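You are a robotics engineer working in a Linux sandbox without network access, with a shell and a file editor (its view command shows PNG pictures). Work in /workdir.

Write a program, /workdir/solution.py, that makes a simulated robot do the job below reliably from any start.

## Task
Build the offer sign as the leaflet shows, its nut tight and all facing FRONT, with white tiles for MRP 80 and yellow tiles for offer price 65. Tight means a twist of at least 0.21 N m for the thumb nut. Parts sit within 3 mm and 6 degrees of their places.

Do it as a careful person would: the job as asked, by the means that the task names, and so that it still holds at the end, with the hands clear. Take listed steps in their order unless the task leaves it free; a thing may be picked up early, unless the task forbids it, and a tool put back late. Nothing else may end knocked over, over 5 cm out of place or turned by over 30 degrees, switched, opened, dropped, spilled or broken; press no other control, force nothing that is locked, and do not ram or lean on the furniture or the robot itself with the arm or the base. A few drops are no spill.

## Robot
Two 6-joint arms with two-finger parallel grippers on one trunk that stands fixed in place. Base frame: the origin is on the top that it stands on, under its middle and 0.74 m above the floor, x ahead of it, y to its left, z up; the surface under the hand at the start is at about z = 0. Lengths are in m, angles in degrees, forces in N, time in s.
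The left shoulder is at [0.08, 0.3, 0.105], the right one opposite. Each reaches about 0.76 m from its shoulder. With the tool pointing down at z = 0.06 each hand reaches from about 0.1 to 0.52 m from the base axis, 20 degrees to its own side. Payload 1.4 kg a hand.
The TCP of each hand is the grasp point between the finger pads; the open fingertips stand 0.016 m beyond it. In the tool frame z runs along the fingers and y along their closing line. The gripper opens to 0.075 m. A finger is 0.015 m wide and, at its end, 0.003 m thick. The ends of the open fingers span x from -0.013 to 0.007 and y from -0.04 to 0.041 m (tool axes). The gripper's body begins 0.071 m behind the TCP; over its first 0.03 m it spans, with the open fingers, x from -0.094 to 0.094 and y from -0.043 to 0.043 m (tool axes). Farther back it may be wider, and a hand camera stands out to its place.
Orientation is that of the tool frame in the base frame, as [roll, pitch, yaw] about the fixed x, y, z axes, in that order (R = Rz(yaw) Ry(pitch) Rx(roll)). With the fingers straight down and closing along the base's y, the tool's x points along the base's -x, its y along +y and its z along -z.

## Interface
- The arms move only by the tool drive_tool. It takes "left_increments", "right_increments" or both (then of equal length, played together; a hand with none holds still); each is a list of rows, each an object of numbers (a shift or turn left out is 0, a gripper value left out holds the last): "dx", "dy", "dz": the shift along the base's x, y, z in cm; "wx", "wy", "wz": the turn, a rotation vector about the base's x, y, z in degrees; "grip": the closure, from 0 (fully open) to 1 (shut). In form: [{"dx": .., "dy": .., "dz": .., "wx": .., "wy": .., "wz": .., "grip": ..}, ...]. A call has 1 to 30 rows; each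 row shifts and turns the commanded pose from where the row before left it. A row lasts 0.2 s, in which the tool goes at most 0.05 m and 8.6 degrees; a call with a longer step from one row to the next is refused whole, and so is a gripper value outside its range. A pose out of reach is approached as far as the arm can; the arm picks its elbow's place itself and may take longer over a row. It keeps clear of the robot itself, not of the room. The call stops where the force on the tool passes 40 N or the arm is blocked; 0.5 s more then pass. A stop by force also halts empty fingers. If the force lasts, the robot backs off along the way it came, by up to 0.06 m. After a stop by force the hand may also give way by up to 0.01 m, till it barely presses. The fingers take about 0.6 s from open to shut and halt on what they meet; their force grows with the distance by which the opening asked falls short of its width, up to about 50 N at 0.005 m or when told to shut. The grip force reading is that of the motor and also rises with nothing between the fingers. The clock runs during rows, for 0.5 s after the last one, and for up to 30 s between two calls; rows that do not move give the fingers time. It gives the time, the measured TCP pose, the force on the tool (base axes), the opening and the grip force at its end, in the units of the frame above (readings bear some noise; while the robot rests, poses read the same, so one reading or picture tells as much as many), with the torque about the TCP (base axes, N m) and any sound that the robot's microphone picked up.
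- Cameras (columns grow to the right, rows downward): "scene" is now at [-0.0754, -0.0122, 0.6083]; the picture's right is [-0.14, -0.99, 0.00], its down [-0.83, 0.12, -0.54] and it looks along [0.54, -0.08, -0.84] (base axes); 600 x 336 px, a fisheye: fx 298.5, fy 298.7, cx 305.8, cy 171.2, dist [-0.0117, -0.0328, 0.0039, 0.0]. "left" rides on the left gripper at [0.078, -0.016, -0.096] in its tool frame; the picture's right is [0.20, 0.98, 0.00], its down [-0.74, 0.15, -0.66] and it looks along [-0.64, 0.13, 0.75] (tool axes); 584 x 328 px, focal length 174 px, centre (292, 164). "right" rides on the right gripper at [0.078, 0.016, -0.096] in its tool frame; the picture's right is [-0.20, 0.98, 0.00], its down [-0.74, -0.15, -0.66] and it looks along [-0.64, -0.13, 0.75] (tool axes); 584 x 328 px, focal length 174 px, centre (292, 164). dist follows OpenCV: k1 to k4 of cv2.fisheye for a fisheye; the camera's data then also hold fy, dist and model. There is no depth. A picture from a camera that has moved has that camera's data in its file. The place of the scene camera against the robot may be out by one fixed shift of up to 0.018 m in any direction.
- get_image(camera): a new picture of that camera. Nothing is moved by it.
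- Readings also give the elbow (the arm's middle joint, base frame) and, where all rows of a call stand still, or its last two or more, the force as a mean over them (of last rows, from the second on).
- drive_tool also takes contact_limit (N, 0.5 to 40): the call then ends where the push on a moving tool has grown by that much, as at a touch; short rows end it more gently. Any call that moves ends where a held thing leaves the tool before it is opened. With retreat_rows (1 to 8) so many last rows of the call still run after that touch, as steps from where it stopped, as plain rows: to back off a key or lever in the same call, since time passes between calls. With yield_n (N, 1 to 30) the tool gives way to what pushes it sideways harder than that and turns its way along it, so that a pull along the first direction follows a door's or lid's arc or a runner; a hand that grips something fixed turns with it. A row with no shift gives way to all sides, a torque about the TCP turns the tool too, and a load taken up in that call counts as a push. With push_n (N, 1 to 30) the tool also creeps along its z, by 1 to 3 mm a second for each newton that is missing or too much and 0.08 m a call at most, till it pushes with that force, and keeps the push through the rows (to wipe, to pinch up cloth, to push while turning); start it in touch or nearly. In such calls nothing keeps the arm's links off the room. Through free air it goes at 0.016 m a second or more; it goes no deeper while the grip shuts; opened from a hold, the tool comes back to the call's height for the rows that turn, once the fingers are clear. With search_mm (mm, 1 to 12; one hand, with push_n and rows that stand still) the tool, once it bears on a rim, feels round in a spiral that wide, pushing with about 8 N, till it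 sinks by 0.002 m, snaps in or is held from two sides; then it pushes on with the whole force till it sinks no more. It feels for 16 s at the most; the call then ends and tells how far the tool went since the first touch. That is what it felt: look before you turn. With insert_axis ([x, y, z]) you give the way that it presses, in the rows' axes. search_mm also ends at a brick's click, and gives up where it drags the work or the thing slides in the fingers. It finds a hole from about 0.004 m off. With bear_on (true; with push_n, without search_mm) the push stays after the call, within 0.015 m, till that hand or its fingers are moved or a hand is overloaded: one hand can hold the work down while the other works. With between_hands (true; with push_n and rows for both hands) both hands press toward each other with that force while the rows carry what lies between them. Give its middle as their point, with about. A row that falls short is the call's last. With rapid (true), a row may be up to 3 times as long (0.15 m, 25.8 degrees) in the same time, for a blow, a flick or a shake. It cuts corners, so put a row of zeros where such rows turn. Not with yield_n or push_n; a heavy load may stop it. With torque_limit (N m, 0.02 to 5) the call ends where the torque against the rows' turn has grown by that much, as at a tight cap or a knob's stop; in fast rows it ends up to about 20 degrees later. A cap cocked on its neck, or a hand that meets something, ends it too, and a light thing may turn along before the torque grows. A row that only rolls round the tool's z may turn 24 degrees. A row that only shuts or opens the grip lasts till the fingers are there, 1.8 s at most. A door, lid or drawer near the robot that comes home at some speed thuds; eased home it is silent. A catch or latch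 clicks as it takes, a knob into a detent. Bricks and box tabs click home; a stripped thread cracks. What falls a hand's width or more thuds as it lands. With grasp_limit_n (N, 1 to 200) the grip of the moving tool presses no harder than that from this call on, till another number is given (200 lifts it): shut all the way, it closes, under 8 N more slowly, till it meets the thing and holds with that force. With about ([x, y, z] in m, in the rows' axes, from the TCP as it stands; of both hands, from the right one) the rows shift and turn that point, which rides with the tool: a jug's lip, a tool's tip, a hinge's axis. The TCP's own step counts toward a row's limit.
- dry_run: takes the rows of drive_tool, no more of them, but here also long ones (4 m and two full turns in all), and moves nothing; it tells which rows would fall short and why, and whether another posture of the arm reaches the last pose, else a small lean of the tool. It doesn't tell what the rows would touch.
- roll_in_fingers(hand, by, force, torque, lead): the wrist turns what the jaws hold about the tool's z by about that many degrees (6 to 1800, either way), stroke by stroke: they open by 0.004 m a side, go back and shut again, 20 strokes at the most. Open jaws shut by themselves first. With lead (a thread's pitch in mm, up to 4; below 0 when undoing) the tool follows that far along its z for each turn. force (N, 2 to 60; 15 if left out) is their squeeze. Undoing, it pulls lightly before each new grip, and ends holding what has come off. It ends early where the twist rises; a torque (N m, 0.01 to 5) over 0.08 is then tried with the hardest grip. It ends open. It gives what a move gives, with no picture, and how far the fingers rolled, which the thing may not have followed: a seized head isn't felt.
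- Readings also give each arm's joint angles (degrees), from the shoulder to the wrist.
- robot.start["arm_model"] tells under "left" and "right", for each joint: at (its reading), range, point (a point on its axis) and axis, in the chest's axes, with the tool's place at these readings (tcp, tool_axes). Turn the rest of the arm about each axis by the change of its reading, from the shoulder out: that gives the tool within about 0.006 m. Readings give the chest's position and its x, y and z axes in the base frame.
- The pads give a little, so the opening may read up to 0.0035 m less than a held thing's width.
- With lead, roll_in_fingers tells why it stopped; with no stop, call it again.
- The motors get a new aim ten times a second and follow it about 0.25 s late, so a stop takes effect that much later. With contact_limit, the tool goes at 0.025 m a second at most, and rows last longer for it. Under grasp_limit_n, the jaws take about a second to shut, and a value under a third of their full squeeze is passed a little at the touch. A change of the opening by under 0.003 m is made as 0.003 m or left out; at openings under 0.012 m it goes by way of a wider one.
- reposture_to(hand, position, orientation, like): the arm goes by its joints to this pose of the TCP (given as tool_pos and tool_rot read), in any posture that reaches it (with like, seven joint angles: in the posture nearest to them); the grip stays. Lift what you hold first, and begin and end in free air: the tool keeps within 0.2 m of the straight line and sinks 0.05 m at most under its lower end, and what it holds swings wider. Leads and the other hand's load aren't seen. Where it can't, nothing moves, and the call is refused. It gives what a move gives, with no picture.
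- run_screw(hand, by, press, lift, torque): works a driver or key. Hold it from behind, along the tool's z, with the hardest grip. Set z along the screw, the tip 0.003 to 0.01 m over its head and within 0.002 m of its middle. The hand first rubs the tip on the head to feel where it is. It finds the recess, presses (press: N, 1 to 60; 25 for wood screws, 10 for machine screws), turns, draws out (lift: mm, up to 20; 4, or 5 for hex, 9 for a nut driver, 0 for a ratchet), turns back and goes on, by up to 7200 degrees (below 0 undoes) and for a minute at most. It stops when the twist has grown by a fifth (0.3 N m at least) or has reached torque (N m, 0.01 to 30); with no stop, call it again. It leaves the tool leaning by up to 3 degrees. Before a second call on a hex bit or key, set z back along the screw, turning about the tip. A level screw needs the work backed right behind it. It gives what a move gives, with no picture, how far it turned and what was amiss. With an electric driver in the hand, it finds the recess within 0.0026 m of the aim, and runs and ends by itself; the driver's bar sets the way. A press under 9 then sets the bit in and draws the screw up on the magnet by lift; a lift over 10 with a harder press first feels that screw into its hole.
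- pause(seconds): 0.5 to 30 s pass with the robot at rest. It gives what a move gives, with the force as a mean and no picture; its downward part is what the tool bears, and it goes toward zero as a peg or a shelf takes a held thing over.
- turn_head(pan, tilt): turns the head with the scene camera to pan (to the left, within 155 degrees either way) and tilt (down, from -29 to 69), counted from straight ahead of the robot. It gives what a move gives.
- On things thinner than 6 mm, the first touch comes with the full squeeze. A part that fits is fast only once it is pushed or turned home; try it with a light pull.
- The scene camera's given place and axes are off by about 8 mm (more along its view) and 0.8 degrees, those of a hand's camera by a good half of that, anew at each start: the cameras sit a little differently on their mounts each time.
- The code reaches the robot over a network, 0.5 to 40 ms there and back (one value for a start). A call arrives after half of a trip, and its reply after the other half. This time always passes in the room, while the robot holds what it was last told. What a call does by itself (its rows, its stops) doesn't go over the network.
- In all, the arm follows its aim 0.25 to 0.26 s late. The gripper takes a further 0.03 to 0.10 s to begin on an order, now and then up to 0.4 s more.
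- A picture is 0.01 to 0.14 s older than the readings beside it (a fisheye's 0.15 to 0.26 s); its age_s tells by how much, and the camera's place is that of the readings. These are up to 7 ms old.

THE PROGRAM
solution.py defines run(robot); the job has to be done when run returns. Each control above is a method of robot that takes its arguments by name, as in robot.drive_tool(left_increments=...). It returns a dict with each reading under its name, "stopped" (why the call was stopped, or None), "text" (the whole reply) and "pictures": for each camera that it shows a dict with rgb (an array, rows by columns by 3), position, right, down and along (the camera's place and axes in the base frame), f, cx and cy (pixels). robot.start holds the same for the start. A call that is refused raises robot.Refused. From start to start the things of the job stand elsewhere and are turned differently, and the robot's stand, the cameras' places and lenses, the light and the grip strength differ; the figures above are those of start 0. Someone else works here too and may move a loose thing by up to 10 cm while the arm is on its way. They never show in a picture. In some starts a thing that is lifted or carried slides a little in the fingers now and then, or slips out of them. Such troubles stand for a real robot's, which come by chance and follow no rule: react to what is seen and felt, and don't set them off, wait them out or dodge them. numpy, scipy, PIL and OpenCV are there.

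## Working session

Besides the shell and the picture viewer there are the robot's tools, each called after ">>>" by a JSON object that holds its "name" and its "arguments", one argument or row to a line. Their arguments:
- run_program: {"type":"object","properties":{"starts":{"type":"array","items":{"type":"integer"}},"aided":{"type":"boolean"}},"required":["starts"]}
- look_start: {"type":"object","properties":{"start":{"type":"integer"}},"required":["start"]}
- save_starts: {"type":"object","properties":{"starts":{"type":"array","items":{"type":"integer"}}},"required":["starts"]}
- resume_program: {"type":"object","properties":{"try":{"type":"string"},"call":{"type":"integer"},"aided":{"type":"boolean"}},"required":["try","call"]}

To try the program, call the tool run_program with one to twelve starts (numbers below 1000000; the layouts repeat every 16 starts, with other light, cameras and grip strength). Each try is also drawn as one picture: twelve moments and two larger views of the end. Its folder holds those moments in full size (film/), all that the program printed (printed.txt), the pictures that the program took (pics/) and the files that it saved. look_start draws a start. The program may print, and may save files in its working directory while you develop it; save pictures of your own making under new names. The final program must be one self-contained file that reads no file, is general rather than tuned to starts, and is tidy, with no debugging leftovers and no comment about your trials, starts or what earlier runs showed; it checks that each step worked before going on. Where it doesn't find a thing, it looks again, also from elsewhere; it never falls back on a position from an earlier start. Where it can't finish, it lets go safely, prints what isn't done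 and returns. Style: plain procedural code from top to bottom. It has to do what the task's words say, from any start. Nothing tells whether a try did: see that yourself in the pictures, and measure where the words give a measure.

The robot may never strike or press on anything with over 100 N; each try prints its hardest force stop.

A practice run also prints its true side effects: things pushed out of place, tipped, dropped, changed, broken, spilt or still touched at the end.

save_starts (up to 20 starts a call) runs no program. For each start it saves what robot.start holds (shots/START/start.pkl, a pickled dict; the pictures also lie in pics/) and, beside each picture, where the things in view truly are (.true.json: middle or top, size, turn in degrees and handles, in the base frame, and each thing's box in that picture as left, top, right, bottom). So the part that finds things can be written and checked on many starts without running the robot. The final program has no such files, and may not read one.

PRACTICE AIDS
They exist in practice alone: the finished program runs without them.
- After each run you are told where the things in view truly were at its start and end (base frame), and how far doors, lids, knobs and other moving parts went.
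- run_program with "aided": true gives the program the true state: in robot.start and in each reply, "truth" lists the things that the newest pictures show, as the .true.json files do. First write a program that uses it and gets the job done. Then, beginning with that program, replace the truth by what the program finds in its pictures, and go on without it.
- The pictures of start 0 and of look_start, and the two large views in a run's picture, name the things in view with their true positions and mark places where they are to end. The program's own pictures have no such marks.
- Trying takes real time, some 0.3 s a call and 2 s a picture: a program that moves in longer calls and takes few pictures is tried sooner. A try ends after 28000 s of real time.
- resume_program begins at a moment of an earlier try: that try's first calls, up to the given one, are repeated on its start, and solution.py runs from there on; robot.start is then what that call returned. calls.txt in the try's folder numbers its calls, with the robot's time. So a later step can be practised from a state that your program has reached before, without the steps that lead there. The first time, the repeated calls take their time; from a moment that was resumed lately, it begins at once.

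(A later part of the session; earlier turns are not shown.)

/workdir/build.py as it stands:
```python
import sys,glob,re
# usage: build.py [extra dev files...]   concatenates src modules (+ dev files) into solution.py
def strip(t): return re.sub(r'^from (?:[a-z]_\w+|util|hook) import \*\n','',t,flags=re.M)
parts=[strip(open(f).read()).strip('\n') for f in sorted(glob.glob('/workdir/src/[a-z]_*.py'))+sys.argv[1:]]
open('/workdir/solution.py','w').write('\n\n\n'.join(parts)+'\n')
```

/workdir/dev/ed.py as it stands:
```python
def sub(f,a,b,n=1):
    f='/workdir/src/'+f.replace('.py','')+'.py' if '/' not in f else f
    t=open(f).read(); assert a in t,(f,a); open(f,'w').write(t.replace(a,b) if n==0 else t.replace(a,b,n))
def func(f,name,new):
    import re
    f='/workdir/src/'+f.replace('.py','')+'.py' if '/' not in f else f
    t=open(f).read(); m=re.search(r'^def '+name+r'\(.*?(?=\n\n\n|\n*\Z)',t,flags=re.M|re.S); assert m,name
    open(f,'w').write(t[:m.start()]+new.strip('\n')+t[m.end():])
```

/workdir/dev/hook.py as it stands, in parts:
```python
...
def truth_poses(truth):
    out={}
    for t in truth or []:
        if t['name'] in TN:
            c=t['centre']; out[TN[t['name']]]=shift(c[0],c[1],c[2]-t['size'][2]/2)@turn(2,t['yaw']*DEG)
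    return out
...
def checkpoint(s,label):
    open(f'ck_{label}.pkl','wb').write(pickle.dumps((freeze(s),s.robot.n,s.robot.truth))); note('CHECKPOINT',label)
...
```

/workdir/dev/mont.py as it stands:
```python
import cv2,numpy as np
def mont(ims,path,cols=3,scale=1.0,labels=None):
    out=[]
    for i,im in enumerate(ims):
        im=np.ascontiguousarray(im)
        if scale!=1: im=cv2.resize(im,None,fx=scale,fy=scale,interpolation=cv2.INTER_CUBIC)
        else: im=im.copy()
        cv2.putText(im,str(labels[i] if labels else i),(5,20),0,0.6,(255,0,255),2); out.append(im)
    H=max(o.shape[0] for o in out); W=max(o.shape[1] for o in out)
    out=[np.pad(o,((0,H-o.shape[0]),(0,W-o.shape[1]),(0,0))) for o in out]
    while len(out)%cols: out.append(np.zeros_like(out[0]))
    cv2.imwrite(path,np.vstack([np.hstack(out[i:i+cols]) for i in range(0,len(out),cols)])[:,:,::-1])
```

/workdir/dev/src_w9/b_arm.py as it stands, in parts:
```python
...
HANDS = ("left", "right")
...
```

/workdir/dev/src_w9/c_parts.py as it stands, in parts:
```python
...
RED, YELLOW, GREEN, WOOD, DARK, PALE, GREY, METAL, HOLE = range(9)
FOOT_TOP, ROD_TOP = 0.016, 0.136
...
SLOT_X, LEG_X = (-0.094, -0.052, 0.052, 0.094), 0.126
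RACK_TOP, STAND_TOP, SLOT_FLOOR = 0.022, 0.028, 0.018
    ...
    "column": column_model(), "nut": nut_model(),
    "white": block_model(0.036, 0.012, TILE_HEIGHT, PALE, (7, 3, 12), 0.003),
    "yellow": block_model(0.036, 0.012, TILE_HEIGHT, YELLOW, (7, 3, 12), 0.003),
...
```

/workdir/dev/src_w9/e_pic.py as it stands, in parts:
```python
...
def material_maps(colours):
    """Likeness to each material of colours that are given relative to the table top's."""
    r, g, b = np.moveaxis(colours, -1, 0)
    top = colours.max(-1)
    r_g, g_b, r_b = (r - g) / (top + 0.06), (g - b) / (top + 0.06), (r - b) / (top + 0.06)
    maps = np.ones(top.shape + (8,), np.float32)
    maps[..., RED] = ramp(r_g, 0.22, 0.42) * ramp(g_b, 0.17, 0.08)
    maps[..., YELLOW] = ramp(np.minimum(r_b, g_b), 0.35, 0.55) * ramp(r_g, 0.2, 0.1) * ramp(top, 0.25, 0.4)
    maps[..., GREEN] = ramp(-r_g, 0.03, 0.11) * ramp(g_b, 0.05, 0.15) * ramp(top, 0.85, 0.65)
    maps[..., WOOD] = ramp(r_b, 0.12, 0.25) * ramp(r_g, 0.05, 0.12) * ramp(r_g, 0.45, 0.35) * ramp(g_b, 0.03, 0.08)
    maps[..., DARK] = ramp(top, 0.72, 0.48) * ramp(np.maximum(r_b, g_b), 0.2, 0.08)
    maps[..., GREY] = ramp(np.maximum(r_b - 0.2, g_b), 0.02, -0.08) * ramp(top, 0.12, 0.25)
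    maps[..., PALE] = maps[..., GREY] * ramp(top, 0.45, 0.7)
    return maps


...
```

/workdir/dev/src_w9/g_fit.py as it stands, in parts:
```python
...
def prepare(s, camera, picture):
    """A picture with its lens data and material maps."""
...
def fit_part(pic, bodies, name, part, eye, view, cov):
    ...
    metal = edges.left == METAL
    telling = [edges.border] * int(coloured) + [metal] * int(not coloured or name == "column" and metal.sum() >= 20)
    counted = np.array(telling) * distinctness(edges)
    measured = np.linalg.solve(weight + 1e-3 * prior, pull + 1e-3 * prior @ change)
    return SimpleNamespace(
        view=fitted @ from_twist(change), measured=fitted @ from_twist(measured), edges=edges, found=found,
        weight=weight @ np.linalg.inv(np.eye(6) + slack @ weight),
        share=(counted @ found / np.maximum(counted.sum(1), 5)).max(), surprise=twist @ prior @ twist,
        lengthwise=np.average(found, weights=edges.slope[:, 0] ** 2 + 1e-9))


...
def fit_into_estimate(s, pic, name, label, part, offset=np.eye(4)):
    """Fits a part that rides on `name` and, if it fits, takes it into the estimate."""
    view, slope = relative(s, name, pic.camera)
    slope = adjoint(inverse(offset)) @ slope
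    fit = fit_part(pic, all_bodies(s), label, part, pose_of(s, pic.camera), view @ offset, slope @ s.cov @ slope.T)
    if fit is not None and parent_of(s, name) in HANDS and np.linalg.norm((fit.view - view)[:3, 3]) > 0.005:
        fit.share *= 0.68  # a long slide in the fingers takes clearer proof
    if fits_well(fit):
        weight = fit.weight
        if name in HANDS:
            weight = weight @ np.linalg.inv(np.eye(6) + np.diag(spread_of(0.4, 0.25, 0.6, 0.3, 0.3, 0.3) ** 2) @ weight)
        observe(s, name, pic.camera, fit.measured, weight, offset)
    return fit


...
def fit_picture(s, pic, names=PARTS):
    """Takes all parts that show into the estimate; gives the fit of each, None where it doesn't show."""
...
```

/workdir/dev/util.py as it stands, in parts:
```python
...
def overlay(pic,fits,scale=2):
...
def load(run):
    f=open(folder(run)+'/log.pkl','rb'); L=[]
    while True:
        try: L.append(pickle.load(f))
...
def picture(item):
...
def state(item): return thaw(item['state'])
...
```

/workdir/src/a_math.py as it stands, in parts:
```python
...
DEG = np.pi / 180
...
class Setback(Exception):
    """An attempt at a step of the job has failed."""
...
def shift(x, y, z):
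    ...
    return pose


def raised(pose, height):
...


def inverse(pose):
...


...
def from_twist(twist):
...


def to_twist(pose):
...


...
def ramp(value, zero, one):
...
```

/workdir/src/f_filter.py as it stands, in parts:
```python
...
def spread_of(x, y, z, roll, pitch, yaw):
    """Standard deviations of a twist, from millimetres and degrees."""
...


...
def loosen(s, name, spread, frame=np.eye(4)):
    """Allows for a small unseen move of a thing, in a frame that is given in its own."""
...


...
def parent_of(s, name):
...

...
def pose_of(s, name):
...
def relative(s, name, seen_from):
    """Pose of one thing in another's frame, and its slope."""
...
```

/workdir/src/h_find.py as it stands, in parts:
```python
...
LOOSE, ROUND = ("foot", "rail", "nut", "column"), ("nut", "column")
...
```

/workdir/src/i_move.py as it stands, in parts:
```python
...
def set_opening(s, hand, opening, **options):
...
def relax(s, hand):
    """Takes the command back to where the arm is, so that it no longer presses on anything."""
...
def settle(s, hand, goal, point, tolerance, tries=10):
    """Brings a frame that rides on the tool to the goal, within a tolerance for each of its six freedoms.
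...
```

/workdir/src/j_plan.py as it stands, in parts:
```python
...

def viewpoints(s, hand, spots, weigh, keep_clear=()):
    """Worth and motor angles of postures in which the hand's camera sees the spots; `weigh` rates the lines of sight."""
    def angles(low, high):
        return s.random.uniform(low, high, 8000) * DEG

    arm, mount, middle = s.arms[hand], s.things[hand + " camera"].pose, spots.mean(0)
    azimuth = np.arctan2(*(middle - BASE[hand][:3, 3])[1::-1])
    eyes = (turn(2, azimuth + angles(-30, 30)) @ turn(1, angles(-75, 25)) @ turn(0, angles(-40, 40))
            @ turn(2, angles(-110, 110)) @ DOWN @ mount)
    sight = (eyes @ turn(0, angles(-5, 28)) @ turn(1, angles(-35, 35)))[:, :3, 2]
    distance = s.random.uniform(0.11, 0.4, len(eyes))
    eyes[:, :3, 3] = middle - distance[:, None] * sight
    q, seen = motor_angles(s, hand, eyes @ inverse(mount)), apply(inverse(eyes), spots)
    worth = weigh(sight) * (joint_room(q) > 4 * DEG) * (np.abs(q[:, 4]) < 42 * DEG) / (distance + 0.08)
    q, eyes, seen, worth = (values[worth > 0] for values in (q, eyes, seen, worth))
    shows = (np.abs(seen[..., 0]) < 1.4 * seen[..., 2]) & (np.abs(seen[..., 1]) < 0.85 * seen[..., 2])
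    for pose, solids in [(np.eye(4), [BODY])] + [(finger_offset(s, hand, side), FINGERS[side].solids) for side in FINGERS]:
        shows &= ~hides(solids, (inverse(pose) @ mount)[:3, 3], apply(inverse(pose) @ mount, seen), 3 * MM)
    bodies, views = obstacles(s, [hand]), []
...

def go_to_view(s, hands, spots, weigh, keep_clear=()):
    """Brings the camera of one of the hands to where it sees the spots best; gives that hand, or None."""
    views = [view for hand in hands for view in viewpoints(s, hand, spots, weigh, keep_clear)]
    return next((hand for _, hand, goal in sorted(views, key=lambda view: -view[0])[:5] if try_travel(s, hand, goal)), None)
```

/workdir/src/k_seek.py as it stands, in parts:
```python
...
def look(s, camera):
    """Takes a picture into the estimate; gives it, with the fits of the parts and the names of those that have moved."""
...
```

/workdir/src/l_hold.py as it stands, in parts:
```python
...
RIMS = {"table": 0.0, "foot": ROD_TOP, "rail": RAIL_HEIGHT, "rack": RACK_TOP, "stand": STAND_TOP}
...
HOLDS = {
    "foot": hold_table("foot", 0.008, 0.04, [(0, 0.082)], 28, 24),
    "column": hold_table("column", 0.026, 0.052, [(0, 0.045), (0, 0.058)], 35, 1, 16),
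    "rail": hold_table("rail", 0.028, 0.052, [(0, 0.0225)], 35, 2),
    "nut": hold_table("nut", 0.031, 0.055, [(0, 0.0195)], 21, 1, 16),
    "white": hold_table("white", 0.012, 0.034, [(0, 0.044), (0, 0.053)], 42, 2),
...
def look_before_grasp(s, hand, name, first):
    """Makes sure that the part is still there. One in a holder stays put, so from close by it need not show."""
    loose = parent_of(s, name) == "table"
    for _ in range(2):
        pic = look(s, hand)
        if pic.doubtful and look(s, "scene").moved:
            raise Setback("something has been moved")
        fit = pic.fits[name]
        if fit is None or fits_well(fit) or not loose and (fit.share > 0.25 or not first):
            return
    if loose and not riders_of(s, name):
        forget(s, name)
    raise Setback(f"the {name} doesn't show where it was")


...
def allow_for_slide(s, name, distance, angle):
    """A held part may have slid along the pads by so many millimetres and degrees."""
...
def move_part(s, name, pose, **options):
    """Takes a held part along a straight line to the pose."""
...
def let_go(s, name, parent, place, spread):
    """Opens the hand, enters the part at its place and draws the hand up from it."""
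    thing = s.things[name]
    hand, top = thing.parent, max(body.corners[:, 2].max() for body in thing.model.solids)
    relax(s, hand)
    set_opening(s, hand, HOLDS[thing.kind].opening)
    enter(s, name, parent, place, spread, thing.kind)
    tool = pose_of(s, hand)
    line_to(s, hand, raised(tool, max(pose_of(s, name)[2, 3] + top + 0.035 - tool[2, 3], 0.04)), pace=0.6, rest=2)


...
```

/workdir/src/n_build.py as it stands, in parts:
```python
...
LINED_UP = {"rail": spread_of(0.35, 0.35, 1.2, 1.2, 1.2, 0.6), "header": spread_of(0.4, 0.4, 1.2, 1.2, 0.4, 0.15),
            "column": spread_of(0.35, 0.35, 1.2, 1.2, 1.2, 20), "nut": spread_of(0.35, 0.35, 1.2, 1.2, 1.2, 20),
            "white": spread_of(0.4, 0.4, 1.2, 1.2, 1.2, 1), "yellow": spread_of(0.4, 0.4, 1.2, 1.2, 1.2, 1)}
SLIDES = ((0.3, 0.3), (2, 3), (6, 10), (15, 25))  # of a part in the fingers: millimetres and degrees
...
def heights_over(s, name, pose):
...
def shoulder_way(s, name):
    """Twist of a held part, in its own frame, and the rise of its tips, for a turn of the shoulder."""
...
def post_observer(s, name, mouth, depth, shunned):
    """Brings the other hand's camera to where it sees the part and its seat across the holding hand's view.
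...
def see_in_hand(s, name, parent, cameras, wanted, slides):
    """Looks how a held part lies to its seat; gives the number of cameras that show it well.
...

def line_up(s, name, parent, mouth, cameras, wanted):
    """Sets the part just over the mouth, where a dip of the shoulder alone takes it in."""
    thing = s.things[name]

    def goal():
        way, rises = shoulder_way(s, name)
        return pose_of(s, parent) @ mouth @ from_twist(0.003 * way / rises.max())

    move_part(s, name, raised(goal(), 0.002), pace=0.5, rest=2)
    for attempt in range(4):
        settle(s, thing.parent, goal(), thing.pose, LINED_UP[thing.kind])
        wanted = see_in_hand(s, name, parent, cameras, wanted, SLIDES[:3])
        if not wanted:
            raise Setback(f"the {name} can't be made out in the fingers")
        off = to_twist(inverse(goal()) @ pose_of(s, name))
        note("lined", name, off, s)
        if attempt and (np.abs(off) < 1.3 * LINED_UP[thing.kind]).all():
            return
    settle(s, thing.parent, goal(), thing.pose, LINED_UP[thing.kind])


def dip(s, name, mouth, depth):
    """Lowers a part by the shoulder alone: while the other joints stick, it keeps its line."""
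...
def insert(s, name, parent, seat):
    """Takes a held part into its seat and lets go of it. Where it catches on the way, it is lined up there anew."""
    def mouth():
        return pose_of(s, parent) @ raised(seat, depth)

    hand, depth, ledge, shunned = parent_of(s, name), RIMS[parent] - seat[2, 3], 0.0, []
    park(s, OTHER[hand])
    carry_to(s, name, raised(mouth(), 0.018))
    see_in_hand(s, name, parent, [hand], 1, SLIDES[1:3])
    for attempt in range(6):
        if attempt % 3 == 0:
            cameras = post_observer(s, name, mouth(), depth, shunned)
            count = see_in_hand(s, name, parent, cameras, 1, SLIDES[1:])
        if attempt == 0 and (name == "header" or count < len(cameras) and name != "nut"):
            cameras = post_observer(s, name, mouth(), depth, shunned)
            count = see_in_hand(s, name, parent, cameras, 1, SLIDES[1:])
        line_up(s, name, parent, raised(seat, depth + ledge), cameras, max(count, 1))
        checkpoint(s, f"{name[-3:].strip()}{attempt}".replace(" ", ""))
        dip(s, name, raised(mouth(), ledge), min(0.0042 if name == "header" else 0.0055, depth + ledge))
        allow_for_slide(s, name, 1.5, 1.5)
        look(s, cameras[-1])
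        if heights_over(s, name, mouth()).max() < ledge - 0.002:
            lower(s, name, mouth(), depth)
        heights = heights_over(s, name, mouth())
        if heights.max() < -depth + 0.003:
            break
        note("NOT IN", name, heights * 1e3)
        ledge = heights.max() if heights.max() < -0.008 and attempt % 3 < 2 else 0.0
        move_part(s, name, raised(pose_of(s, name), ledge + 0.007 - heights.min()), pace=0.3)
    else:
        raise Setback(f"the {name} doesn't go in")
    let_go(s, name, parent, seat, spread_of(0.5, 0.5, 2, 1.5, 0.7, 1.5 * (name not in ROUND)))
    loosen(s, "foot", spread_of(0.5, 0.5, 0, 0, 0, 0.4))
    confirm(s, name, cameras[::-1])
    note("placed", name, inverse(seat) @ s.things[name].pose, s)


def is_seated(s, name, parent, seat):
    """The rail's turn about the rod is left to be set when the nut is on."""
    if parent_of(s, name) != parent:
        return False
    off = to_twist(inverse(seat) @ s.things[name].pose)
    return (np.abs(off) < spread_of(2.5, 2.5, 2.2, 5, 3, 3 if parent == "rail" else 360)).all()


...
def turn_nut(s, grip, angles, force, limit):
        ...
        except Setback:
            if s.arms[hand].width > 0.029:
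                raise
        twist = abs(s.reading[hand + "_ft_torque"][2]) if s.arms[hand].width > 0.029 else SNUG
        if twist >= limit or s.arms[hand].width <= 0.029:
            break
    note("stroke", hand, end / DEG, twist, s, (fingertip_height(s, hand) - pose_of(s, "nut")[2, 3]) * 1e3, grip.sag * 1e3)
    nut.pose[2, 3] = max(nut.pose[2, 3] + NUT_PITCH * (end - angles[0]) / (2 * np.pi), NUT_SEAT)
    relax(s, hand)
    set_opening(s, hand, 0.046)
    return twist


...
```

View /workdir/v/a.png

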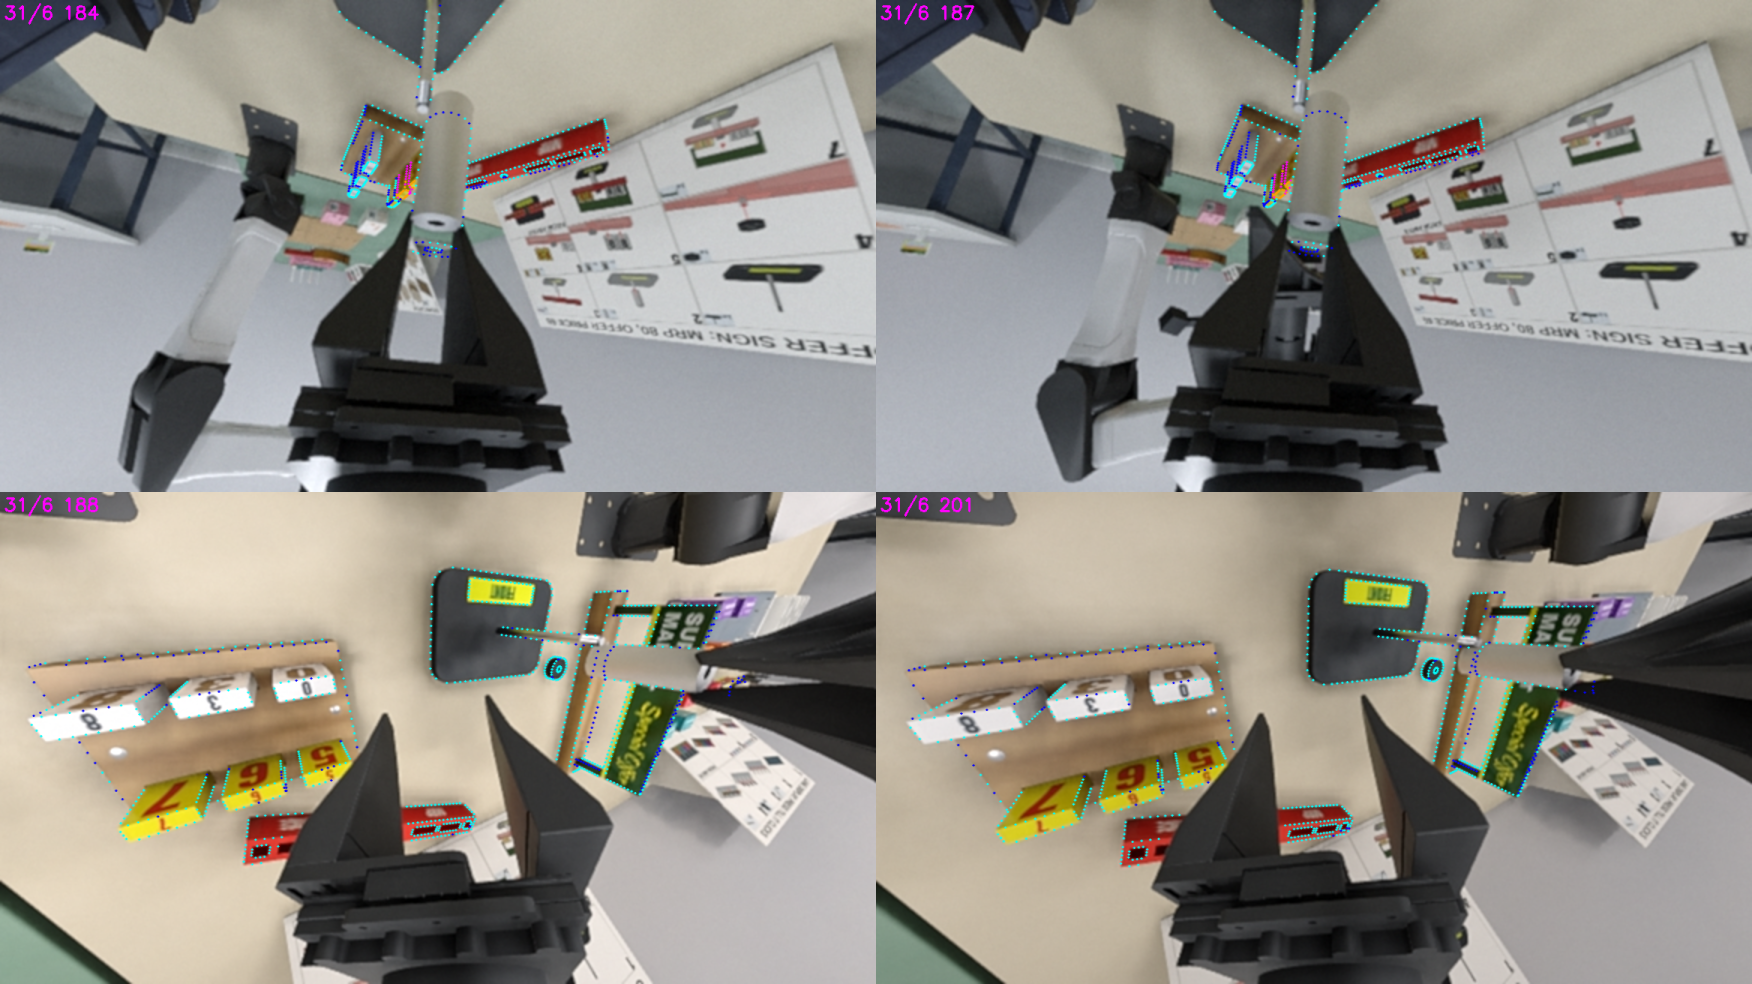

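```bash
cd /workdir/dev; python - <<'E'
from ed import *
sub('e_pic','maps[..., DARK] = ramp(top, 0.72, 0.48) * ramp(np.maximum(r_b, g_b), 0.2, 0.08)','maps[..., DARK] = ramp(top, 0.72, 0.48) * ramp((np.maximum(r, g) - b) / (top + 0.35), 0.15, 0.07)')
E
cat ed.py | head -20; cat > t18.py <<'E'
from util import *
import util
util.note=lambda *a:None
runs=[r for r in sorted(glob.glob('/workdir/runs/02[79]_*')+glob.glob('/workdir/runs/031_*'))]
for r in runs:
    a,b=os.path.basename(r).split('_start'); out=[]; truth={}
    for it in load(f'{a}/{b}'):
        truth.update(truth_poses(it['reply'].get('truth')))
        if it['name']!='get_image' or it['state'] is None or it['n']>330: continue
        c=it['args']['camera']
        if c=='scene': continue
        s=state(it)
        if parent_of(s,'column') not in HANDS or 'column' not in truth or len(out)>=7: continue
        c,p=picture(it); pic=prepare(s,c,p); f=fit_picture(s,pic,['foot','column'])['column']
        if f is None: continue
        e=f.edges; w=e.slope[:,2]**2
        ez=(pose_of(s,'column')-truth['column'])[2,3]*1e3
        top=e.left==GREY
        out.append(f"{'O' if c==parent_of(s,'column') else 'x'}{f.share*100:.0f}/{np.average(f.found,weights=w+1e-9)*100:.0f}/{ez:.0f}")
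    print(a,b,' '.join(out))
E
python t18.py
```

```text
def sub(f,a,b,n=1):
    f='/workdir/src/'+f.replace('.py','')+'.py' if '/' not in f else f
    t=open(f).read(); assert a in t,(f,a); open(f,'w').write(t.replace(a,b) if n==0 else t.replace(a,b,n))
def func(f,name,new):
    import re
    f='/workdir/src/'+f.replace('.py','')+'.py' if '/' not in f else f
    t=open(f).read(); m=re.search(r'^def '+name+r'\(.*?(?=\n\n\n|\n*\Z)',t,flags=re.M|re.S); assert m,name
    open(f,'w').write(t[:m.start()]+new.strip('\n')+t[m.end():])
027 10 
027 11 O100/100/0 O100/100/1 x88/80/1 O100/100/1 x77/62/1 O100/100/1 x73/56/1
027 14 O74/71/0 O100/100/0 O100/100/0 x71/82/0 O100/100/0 x92/93/0 O100/100/0
027 15 
027 17 O97/95/1 O100/91/0 O100/94/0 x100/100/0 O96/91/1 x92/73/1 O96/94/-1
027 3 
027 4 
027 5 
027 6 
027 7 
027 8 O100/100/-1 O100/100/0 x97/77/1 O100/100/0 x97/71/0 O100/100/0 x100/77/0
027 9 O100/93/0 O100/94/0 x90/95/0 O96/90/1 x97/87/1 O92/87/-0 x97/78/-0
029 21 O84/52/1 O100/100/0 O100/100/-0 x100/75/0 O100/100/1 x95/81/1 O100/100/0
029 25 O100/93/-0 O96/93/-0 x86/89/0 O100/93/-0 x85/100/-0 O100/93/0 x93/82/0
029 26 O77/67/1 O100/100/-1 O100/100/0 x91/68/1 O100/100/1 x89/74/1 O100/100/1
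029 28 O100/91/0 O100/91/-0 x94/81/0 O100/91/0 x97/84/0 O99/89/-0 x96/80/-0
029 30 O44/49/0 O100/100/0 O100/100/1 x96/90/1 O99/92/-1 x92/93/-0 O99/92/-1
029 36 O100/100/0 O98/97/0 x88/93/-0 O100/96/0 x92/90/0 O100/100/0 x92/93/0
029 37 O81/98/-0
029 38 O92/87/-0 O96/93/-0 x93/47/-0 O100/93/-0 x97/34/-0 O100/89/-0 x93/48/-0
029 39 O100/100/0 O95/99/0 x89/91/1 O94/99/1 x100/100/1 O94/99/1 x100/100/1
029 40 O100/100/-0 O100/100/1 x100/84/0 O100/100/0 x97/76/0 O100/100/0 x100/76/0
029 41 O100/100/0 O100/100/0 x100/97/0 O100/100/-0 x90/92/0 O100/100/0 x100/94/0
029 6 
031 37 O72/98/-0 O100/95/0 O100/97/0 x100/96/0 O100/97/0 x91/88/0 O100/97/0
031 38 O96/94/0 O98/94/1 x99/95/1 O95/88/1 x100/97/1 O96/91/0 x88/89/0
031 39 O98/93/-0 O100/100/1 x91/94/1 O98/93/1 x100/100/1 O100/95/1 x100/100/1
031 42 O100/64/1 O100/100/-1 O100/100/-1 x81/79/-0 O100/100/-0 x83/74/-0 O100/100/-1
031 43 O100/100/-2 O100/100/-0 x96/88/0 O100/100/0 x96/89/0 O100/100/0 x96/88/0
031 44 O100/90/0 O100/90/-0 x96/100/0 O95/92/-0 x100/100/-0 O100/94/-0 x100/100/-0
031 45 O97/97/1 O98/97/0 x100/100/0 O91/92/-0 x100/60/-0 O95/92/-0 x100/60/-0
031 6 O54/44/15 O76/44/15 x74/9/15 O84/25/15 x81/13/15 O73/26/14 x62/2/15
```

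```bash
cd /workdir/dev; python - <<'E'
from ed import *
sub('g_fit','weights=edges.slope[:, 0] ** 2 + 1e-9))','weights=edges.slope[:, 2 if name == "column" else 0] ** 2 + 1e-9))')
sub('g_fit','''    if fit is not None and parent_of(s, name) in HANDS and np.linalg.norm((fit.view - view)[:3, 3]) > 0.005:
        fit.share *= 0.68  # a long slide in the fingers takes clearer proof
''','''    if fit is not None and parent_of(s, name) in HANDS:
        if np.linalg.norm((fit.view - view)[:3, 3]) > 0.005:
            fit.share *= 0.68  # a long slide in the fingers takes clearer proof
        if name == "column":
            fit.share *= fit.lengthwise  # its sides fit however far it has slid
''')
E
cat > t19.py <<'E'
from util import *
import util
util.note=lambda *a:None
run,name=sys.argv[1],sys.argv[2]; L={it['n']:it for it in load(run)}
ns=list(map(int,sys.argv[3].split(',')))
truth={}
for it in L.values():
    if it['n']<=ns[0]: truth.update(truth_poses(it['reply'].get('truth')))
s=state(L[ns[0]]); c,p=picture(L[ns[0]])
for sl in SLIDES:
    allow_for_slide(s,name,*sl)
    pic=prepare(s,c,p); f=fit_picture(s,pic)[name]
    print(sl,f and (round(f.share,2),round(f.lengthwise,2),round(f.surprise,1),f.edges.border.sum(),to_twist(inverse(relative(s,name,pic.camera)[0])@f.view)*U),(pose_of(s,name)-truth[name])[:3,3]*1e3)
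cv2.imwrite('/workdir/v/a.png',overlay(pic,{name:f},4)[250:900,800:1600,::-1])
E
python t19.py 31/6 column 184; python t19.py 31/44 nut 299;  python t19.py 31/44 nut 294
```

```text
(0.3, 0.3) (np.float64(0.24), np.float64(0.45), np.float64(7.7), np.int64(14), array([-0.83, -0.15, -6.73,  0.44, -0.81, -0.03])) [ 2.46 -2.42 21.87]
(2, 3) (np.float64(0.28), np.float64(0.51), np.float64(5.1), np.int64(14), array([-0.96, -0.19, -7.07,  0.26, -0.36, -0.03])) [ 2.44 -2.42 21.88]
(6, 10) (np.float64(0.68), np.float64(1.0), np.float64(10.2), np.int64(17), array([-0.01,  0.  , -0.  ,  0.  , -0.01,  0.01])) [ 3.57 -1.96  0.53]
(15, 25) (np.float64(1.0), np.float64(1.0), np.float64(0.1), np.int64(17), array([-0.01,  0.01, -0.  , -0.  , -0.  , -0.  ])) [ 3.71 -2.14  0.32]
(0.3, 0.3) (np.float64(0.97), np.float64(0.91), np.float64(0.0), np.int64(17), array([-0.,  0., -0.,  0., -0., -0.])) [ 0.62  4.09 -0.  ]
(2, 3) (np.float64(0.97), np.float64(0.91), np.float64(0.0), np.int64(17), array([-0.,  0., -0., -0., -0., -0.])) [ 0.67  4.07 -0.08]
(6, 10) (np.float64(1.0), np.float64(0.92), np.float64(0.0), np.int64(17), array([-0.,  0., -0., -0., -0., -0.])) [ 0.71  4.05 -0.12]
(15, 25) (np.float64(1.0), np.float64(0.92), np.float64(0.0), np.int64(17), array([-0.,  0., -0., -0., -0., -0.])) [ 0.73  4.05 -0.15]
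(0.3, 0.3) (np.float64(0.97), np.float64(1.0), np.float64(0.1), np.int64(17), array([-0.01,  0.  , -0.  ,  0.  , -0.  , -0.  ])) [ 1.01  4.4  -0.28]
(2, 3) (np.float64(0.97), np.float64(1.0), np.float64(0.0), np.int64(17), array([-0.01,  0.  , -0.  ,  0.  , -0.  , -0.  ])) [ 1.13  4.3  -0.46]
(6, 10) (np.float64(0.93), np.float64(1.0), np.float64(0.0), np.int64(17), array([-0.01,  0.  , -0.  ,  0.  , -0.  , -0.  ])) [ 1.23  4.19 -0.63]
(15, 25) (np.float64(0.93), np.float64(1.0), np.float64(0.0), np.int64(17), array([-0.,  0., -0., -0., -0., -0.])) [ 1.3   4.14 -0.72]
```

```bash
cd /workdir/dev; python - <<'E'
from ed import *
sub('c_parts','(7, 3, 12), 0.003)','(10, 5, 18), 0.003)',0)
E
python t19.py 31/39 "tile 2" 513; python t19.py 31/37 "tile 2" 550;  cp ../v/a.png ../v/b.png; cat > t17.py <<'E'
from util import *
import util, collections, inspect as I
note=lambda *a:None
src=open('/workdir/src/j_plan.py').read()
src=src[src.index('def viewpoints'):src.index('def go_to_view')]
for lab,reps in dict(base=[],az70=[('angles(-30, 30)','angles(-75, 75)')],az70n=[('angles(-30, 30)','angles(-75, 75)'),('8000','16000'),('0.11, 0.4,','0.11, 0.45,')],
     az70m=[('angles(-30, 30)','angles(-75, 75)'),('8000','16000'),('angles(-35, 35)','angles(-45, 45)')]).items():
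  t=src
  for a,b in reps: assert a in t; t=t.replace(a,b)
  exec(t,vars(util))
  for run,n,name in (('31/39',513,'tile 2'),('31/37',550,'tile 2'),('31/44',294,'nut'),('31/6',184,'column')):
    L={it['n']:it for it in load(run)}
    s=state(L[n])
    if name=='tile 2': seat=shift(SLOT_X[0],0,SLOT_FLOOR); depth=RIMS['rail']-SLOT_FLOOR; mouth=pose_of(s,'rail')@raised(seat,depth)
    else: mouth=pose_of(s,'foot')@shift(0,0,ROD_TOP); depth=0.009 if name=='nut' else 0.12
    def gtv(s,hands,spots,weigh,keep=()):
        t0=time.time(); v=[view for hand in hands for view in util.viewpoints(s,hand,spots,weigh,keep)]
        print(lab,run,len(v),[(round(w,2),(q/DEG).round()) for w,h,q in v[:1]],round(time.time()-t0,1))
    util.go_to_view=gtv
    post_observer(s,name,mouth,depth,[])
E
python t17.py
```

```text
(0.3, 0.3) (np.float64(0.7), np.float64(0.84), np.float64(0.0), np.int64(14), array([ 0.,  0., -0.,  0., -0., -0.])) [-8.2   0.32  1.72]
(2, 3) (np.float64(1.0), np.float64(1.0), np.float64(0.0), np.int64(15), array([ 0., -0., -0.,  0.,  0.,  0.])) [-8.14  0.33  1.62]
(6, 10) (np.float64(1.0), np.float64(1.0), np.float64(0.0), np.int64(15), array([ 0., -0., -0.,  0.,  0.,  0.])) [-8.12  0.36  1.53]
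(15, 25) (np.float64(1.0), np.float64(1.0), np.float64(0.0), np.int64(15), array([-0., -0., -0.,  0.,  0.,  0.])) [-8.09  0.38  1.44]
(0.3, 0.3) (np.float64(1.0), np.float64(1.0), np.float64(0.1), np.int64(13), array([ 0., -0.,  0.,  0., -0., -0.])) [-2.44  1.07 -1.3 ]
(2, 3) None [-2.49  1.11 -1.5 ]
(6, 10) (np.float64(0.69), np.float64(0.54), np.float64(0.2), np.int64(13), array([ 0.05,  0.  , -0.11,  0.  , -0.05, -0.  ])) [-1.04 -0.55  0.19]
(15, 25) (np.float64(0.58), np.float64(0.77), np.float64(0.1), np.int64(14), array([ 0.02,  0.01,  0.05, -0.  , -0.01,  0.  ])) [ 2.66 -4.83  1.82]
base 31/39 0 [] 0.6
base 31/37 0 [] 0.5
base 31/44 6 [(np.float64(0.87), array([111., -32., 108.,  76.,  30.,  -6.]))] 0.8
base 31/6 14 [(np.float64(1.53), array([ 30.,  -3., 106.,  76., -37.,  20.]))] 0.6
az70 31/39 0 [] 0.6
az70 31/37 0 [] 0.5
az70 31/44 9 [(np.float64(0.87), array([109., -35., 110.,  74.,  28., -11.]))] 0.9
az70 31/6 21 [(np.float64(1.29), array([ 63., -26.,  91.,  77., -11., -23.]))] 0.6
az70n 31/39 0 [] 1.1
az70n 31/37 0 [] 0.7
az70n 31/44 7 [(np.float64(0.82), array([  8.,  -9.,  74.,  82., -34., -82.]))] 1.1
az70n 31/6 6 [(np.float64(1.63), array([ 34.,  -0., 106.,  77., -40.,  20.]))] 0.7
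az70m 31/39 2 [(np.float64(0.81), array([ 11., -38.,  97.,  82.,  42., 101.]))] 1.3
az70m 31/37 0 [] 1.0
az70m 31/44 7 [(np.float64(0.8), array([101., -35., 110.,  73.,  16., -25.]))] 1.3
az70m 31/6 6 [(np.float64(1.64), array([ 30.,  -9., 111.,  76., -35.,  30.]))] 0.8
```

View /workdir/v/b.png

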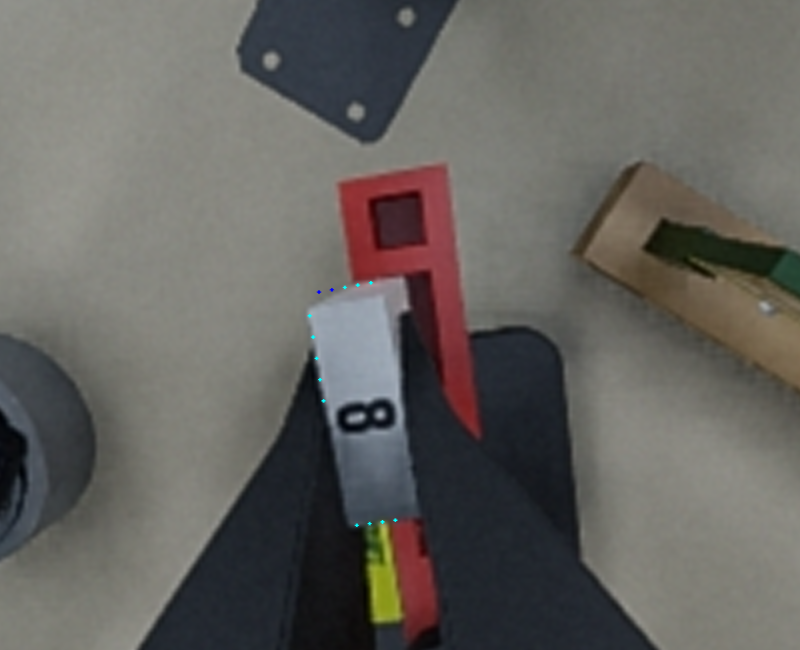

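```bash
cd /workdir/dev; python - <<'E'
from ed import *
sub('c_parts','(10, 5, 18), 0.003)','(12, 8, 16), 0.003)',0)
sub('j_plan','high, 8000)','high, 14000)'); sub('j_plan','angles(-30, 30)','angles(-60, 60)'); sub('j_plan','angles(-35, 35)','angles(-45, 45)')
func('n_build','line_up','''
def line_up(s, name, parent, mouth, cameras, wanted):
    """Sets the part just over the mouth, where a dip of the shoulder alone takes it in; tells whether it shows there."""
    def goal():
        way, rises = shoulder_way(s, name)
        return pose_of(s, parent) @ mouth @ from_twist(0.003 * way / rises.max())

    thing = s.things[name]
    move_part(s, name, raised(goal(), 0.002), pace=0.5, rest=2)
    for attempt in range(5):
        if settle(s, thing.parent, goal(), thing.pose, LINED_UP[thing.kind]) > 9:
            raise Setback(f"something keeps the {name} from its seat")
        if attempt == 4 or not wanted:
            break
        wanted = see_in_hand(s, name, parent, cameras, wanted, SLIDES[:3])
        off = to_twist(inverse(goal()) @ pose_of(s, name))
        note("lined", name, off, s)
        if attempt and (np.abs(off) < 1.3 * LINED_UP[thing.kind]).all():
            break
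    return wanted > 0
''')
sub('n_build','''    hand, depth, ledge, shunned = parent_of(s, name), RIMS[parent] - seat[2, 3], 0.0, []
''','''    hand, depth, ledge, shunned, shows = parent_of(s, name), RIMS[parent] - seat[2, 3], 0.0, [], False
''')
sub('n_build','''        if attempt % 3 == 0:
''','''        if attempt % 3 == 0 or not shows:
''')
sub('n_build','''        line_up(s, name, parent, raised(seat, depth + ledge), cameras, max(count, 1))
        checkpoint(s, f"{name[-3:].strip()}{attempt}".replace(" ", ""))
        dip(s, name, raised(mouth(), ledge), min(0.0042 if name == "header" else 0.0055, depth + ledge))
        allow_for_slide(s, name, 1.5, 1.5)
        look(s, cameras[-1])
        if heights_over(s, name, mouth()).max() < ledge - 0.002:
''','''        shows = line_up(s, name, parent, raised(seat, depth + ledge), cameras, max(count, 1))
        checkpoint(s, f"{name[-3:].strip()}{attempt}".replace(" ", ""))
        if shows or attempt > 1:
            dip(s, name, raised(mouth(), ledge), min(0.0042 if name == "header" else 0.0055, depth + ledge))
            allow_for_slide(s, name, 1.5, 1.5)
            look(s, cameras[-1])
        if heights_over(s, name, mouth()).max() < ledge - 0.002:
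''')
sub('n_build','spread_of(2.5, 2.5, 2.2, 5, 3, 3 if parent == "rail" else 360)','spread_of(2.5, 2.5, 2.2, 2.2 if name == "header" else 5, 3, 3 if parent == "rail" else 360)')
sub('n_build','spread_of(0.5, 0.5, 2, 1.5, 0.7, 1.5 * (name not in ROUND)))','spread_of(0.5, 0.5, 2, 2.5 if parent == "rail" else 1, 0.7, 1.5 * (name not in ROUND)))')
sub('l_hold','''    """Opens the hand, enters the part at its place and draws the hand up from it."""''','''    """Lets the part come to rest between the barely opened fingers, enters it at its place and draws the hand up."""''')
sub('l_hold','''    relax(s, hand)
    set_opening(s, hand, HOLDS[thing.kind].opening)
''','''    relax(s, hand)
    set_opening(s, hand, HOLDS[thing.kind].width + 0.005)
    set_opening(s, hand, HOLDS[thing.kind].opening)
''')
sub('l_hold','''    """Makes sure that the part is still there. One in a holder stays put, so from close by it need not show."""
    loose = parent_of(s, name) == "table"
    for _ in range(2):
        pic = look(s, hand)
''','''    """Makes sure that the part is still there. One in a holder can only lean, so from close by it need not show."""
    loose = parent_of(s, name) == "table"
    for lean in (1, 4):
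        loosen(s, name, spread_of(0, 0, 0, lean * (first and name not in LOOSE), 0, 0))
        pic = look(s, hand)
''')
E
sed -n 1,146p ../src/h_find.py
```

```text
from g_fit import *
# ---------------------------------------------------------------- finding things on the table

CELL = 0.003
GRID = np.stack(np.meshgrid(np.arange(-0.06, 0.69, CELL), np.arange(-0.63, 0.63, CELL), indexing="ij"), -1)
TOPS = {"foot": FOOT_TOP, "rail": 0.026, "rack": RACK_TOP, "stand": STAND_TOP, "nut": 0.012, "column": COLUMN_HEIGHT}
LOOSE, ROUND = ("foot", "rail", "nut", "column"), ("nut", "column")
ON_TABLE = spread_of(6, 6, 0.1, 0.05, 0.05, 3)
IN_HOLDER = {"rack": spread_of(0.4, 0.4, 0.2, 1, 0.3, 0.7), "stand": spread_of(0.7, 0.7, 0.2, 2.5, 0.1, 0.3)}
LEAST_LIKENESS = {"nut": 0.72}


def pattern(name, x, y):
    """Where each material speaks for the part, or against it, in a view from above."""
    def within(width, depth, at_x=0.0, at_y=0.0):
        return 1.0 * ((np.abs(x - at_x) < width / 2) & (np.abs(y - at_y) < depth / 2))

    def between(inner, outer):
        return 1.0 * ((np.hypot(x, y) >= inner) & (np.hypot(x, y) < outer))

    if name == "foot":
        label = within(0.09, 0.02, 0, -0.038)
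        return {DARK: 2 * within(0.158, 0.108) - within(0.19, 0.14) - label, YELLOW: 3 * label}
    if name == "rail":
        return {RED: 1.5 * within(0.276, 0.03) - 0.5 * within(0.31, 0.05)}
    if name == "rack":
        return {WOOD: 1.6 * within(0.165, 0.115) - 0.6 * within(0.19, 0.14)}
    if name == "stand":
        return {WOOD: 1.5 * within(0.3, 0.04) - 0.5 * within(0.33, 0.06)}
    if name == "nut":
        return {DARK: between(0, 0.015) - 0.5 * between(0.02, 0.028)}
    return {PALE: between(0.006, 0.012) - 0.3 * between(0.016, 0.023), DARK: 6 * between(0, 0.0035) - between(0.007, 0.012)}


def top_view(pic, eye, bodies, height):
    """The material maps on a level plane, and where that plane shows."""
    points = apply(inverse(eye), np.concatenate([GRID, np.full(GRID.shape[:2] + (1,), height)], -1))
    pixels = project(pic, points)
    coarse = points[::2, ::2]
    shows = unhidden(pic, bodies, None, eye, coarse.reshape(-1, 3)).reshape(coarse.shape[:2])
    maps = np.concatenate([sample(pic.maps[..., :4], pixels), sample(pic.maps[..., 4:], pixels)], -1)
    return maps, np.kron(shows, np.ones((2, 2), bool))[:GRID.shape[0], :GRID.shape[1]]


def candidates(pic, eye, bodies, name, allowed):
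    """The poses on the table at which the picture looks most like the part."""
    maps, shows = top_view(pic, eye, bodies, TOPS[name])
    half = 10 if name in ROUND else 56
    spots = np.stack(np.meshgrid(*[np.arange(-half, half + 1) * CELL] * 2, [0], indexing="ij"), -1)[:, :, 0]
    yaws = [0] if name in ROUND else np.arange(0, 360 if name == "foot" else 180, 5) * DEG
    scores = np.zeros((len(yaws),) + GRID.shape[:2], np.float32)
    for score, yaw in zip(scores, yaws):
        local = apply(turn(2, -yaw), spots)
        for material, weights in pattern(name, local[..., 0], local[..., 1]).items():
            score += cv2.filter2D(maps[..., material] * shows, -1, weights, borderType=cv2.BORDER_CONSTANT)
    best, poses = scores.max(0) * allowed, []
    while len(poses) < (8 if name in ROUND else 3) and best.max() > 3:
        at = np.unravel_index(best.argmax(), best.shape)
        poses.append(shift(*GRID[at], 0) @ turn(2, yaws[scores[:, at[0], at[1]].argmax()]))
        best[np.linalg.norm(GRID - GRID[at], axis=-1) < 0.025] = 0
    return poses


def depth_in(solids, points):
    """How deep each point lies inside the solids; negative outside, by no more than its distance."""
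    return np.max([-(points @ body.planes[:, :3].T + body.planes[:, 3]).max(-1) for body in solids], 0)


def find(s, pic, name, near=None):
    """The best fit of a part that stands on the table, anywhere or near a pose; None if the picture shows none."""
    eye, part = pose_of(s, pic.camera), AS_FOUND[name]
    bodies = [body for body in all_bodies(s) if body[0] not in riders_of(s, name) + [name]]
    allowed = (np.abs(GRID - [0.33, 0]) < [0.29, 0.5]).all(-1)
    if near is not None:
        allowed &= np.linalg.norm(GRID - near[:2, 3], axis=-1) < 0.16
    for pose in s.lookalikes if pic.camera == "scene camera" else ():
        allowed &= np.linalg.norm(GRID - pose[:2, 3], axis=-1) > 0.025
    spread, best, best_score = ON_TABLE * np.r_[np.ones(5), name not in ROUND], None, LEAST_LIKENESS.get(name, 0.5)
    rise = eye[2, :3] @ slope_of(s, pic.camera)[:3]
    height_spread = np.sqrt(rise @ s.cov @ rise)
    for pose in candidates(pic, eye, bodies, name, allowed):
        middle = pose[:3, 3] + 0.008 * Z
        if any(depth_in(solids, apply(inverse(place), middle)) > -0.008 for _, place, solids in bodies):
            continue
        for flip in (0, np.pi) if name == "rack" else (0,):
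            view = inverse(eye) @ pose @ turn(2, flip)
            along_sight = np.r_[inverse(view)[:3, 3] / eye[2, 3] * height_spread, 0, 0, 0]
            fit = fit_part(pic, bodies, name, part, eye, view, np.diag(spread ** 2) + np.outer(along_sight, along_sight))
            if fits_well(fit) and likeness(s, pic, name, fit) > best_score:
                best, best_score = fit, likeness(s, pic, name, fit)
    return best


def enter_found(s, pic, name, fit):
    pose = on_table(pose_of(s, pic.camera) @ fit.view)
    enter(s, name, "table", pose, spread_of(60, 60, 0.1, 0.05, 0.05, 20 * (name not in ROUND)))
    rough = np.linalg.inv(np.eye(6) + np.diag(spread_of(2, 2, 4, 2, 2, 1) ** 2) @ fit.weight)
    observe(s, name, pic.camera, fit.measured, fit.weight @ rough)
    if name == "rail":
        s.rail_checked = False
    if name == "stand" and pose[1, 1] < 0:
        turn_round(s, name)
    for rider, kind, place in RIDERS.get(name, ()):
        enter(s, rider, name, shift(*place), IN_HOLDER[name], kind)


def tints(colours):
    """Brightness, blueness and greenness of colours given relative to the table top's, and which are unlike it."""
    light = colours.mean(-1) + 1e-3
    blue, green = (colours[..., 2] - colours[..., 0]) / light, np.abs(colours[..., 1] / light - 1)
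    return light, blue, green, (np.abs(blue) > 0.16) | (green > 0.07) | (light < 0.4)


def likeness(s, pic, name, fit):
    """How well a fit shows that the part is there. Small parts must have bare table round them, the column a dark bore."""
    worth = fit.share * (name == "column" or min(1, fit.found.sum() / 25))
    spokes, eye = apply(turn(2, np.arange(24) * 15 * DEG), X), pose_of(s, pic.camera)
    if name in ROUND:
        ring = apply(fit.view, np.vstack([0.023 * spokes, 0.031 * spokes]))
        bodies = [body for body in all_bodies(s) if body[0] != name] + [(name, eye @ fit.view, MODELS[name].solids)]
        unlike = tints(sample(pic.rgb, project(pic, ring[None]))[0] / pic.table)[-1][unhidden(pic, bodies, None, eye, ring)]
        worth *= ramp(unlike.sum() / (len(unlike) + 3), 0.65, 0.25)
    if name == "column":
        pixels = project(pic, apply(fit.view, np.vstack([np.zeros(3), 0.009 * spokes]) + COLUMN_HEIGHT * Z))
        light = sample(pic.rgb, pixels[None])[0].sum(1) / pic.table.sum()
        worth *= ramp(np.sort(light[1:])[2] - light[0], 0.1, 0.3)
    return worth


def map_clutter(s, pic):
    """Distance field of all that stands about and is no part of the job: pale cards lean back, the rest is cartons."""
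    eye = pose_of(s, pic.camera)
    light, blue, green, tinted = tints(cv2.GaussianBlur(pic.rgb, (0, 0), 1) / pic.table)
    cards = (blue > 0.06) & (blue < 0.3) & (green < 0.04) & (light > 0.65)
    cards = ndimage.grey_closing(ndimage.binary_opening(cards, np.ones((4, 4))).astype(np.float32), 25)
    points = apply(inverse(eye), np.concatenate([GRID[::2, ::2], 0 * GRID[::2, ::2, :1]], -1))
    pixels = project(pic, points)
    tall = [body for body in all_bodies(s) if body[0] not in LOOSE or parent_of(s, body[0]) != "table"]
    shows, renewed = (ndimage.grey_erosion(unhidden(pic, bodies, None, eye, points.reshape(-1, 3)).reshape(points.shape[:2]), 5)
                      for bodies in (all_bodies(s), tall))
    taken = sample(np.maximum(ndimage.grey_closing(tinted.astype(np.float32), 3), cards), pixels) > 0.5
    taken = ndimage.grey_opening(taken & shows, 3)
    leaning = np.minimum(2.8 * 2 * CELL * (ndimage.distance_transform_edt(taken) + 0.5), 0.28)
    heights = taken * np.where(ndimage.binary_dilation(sample(cards, pixels) > 0.5, iterations=2), leaning, 0.09)
    s.heights, s.seen = np.where(renewed, heights, s.heights), s.seen | renewed
    s.clutter = 2 * CELL * (ndimage.distance_transform_edt(s.heights[..., None] <= np.arange(60) * 2 * CELL) - 0.5)
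```

```bash
cd /workdir; python build.py dev/hook.py && python -c "import ast;ast.parse(open('solution.py').read())"
```

```text
(no output)
```

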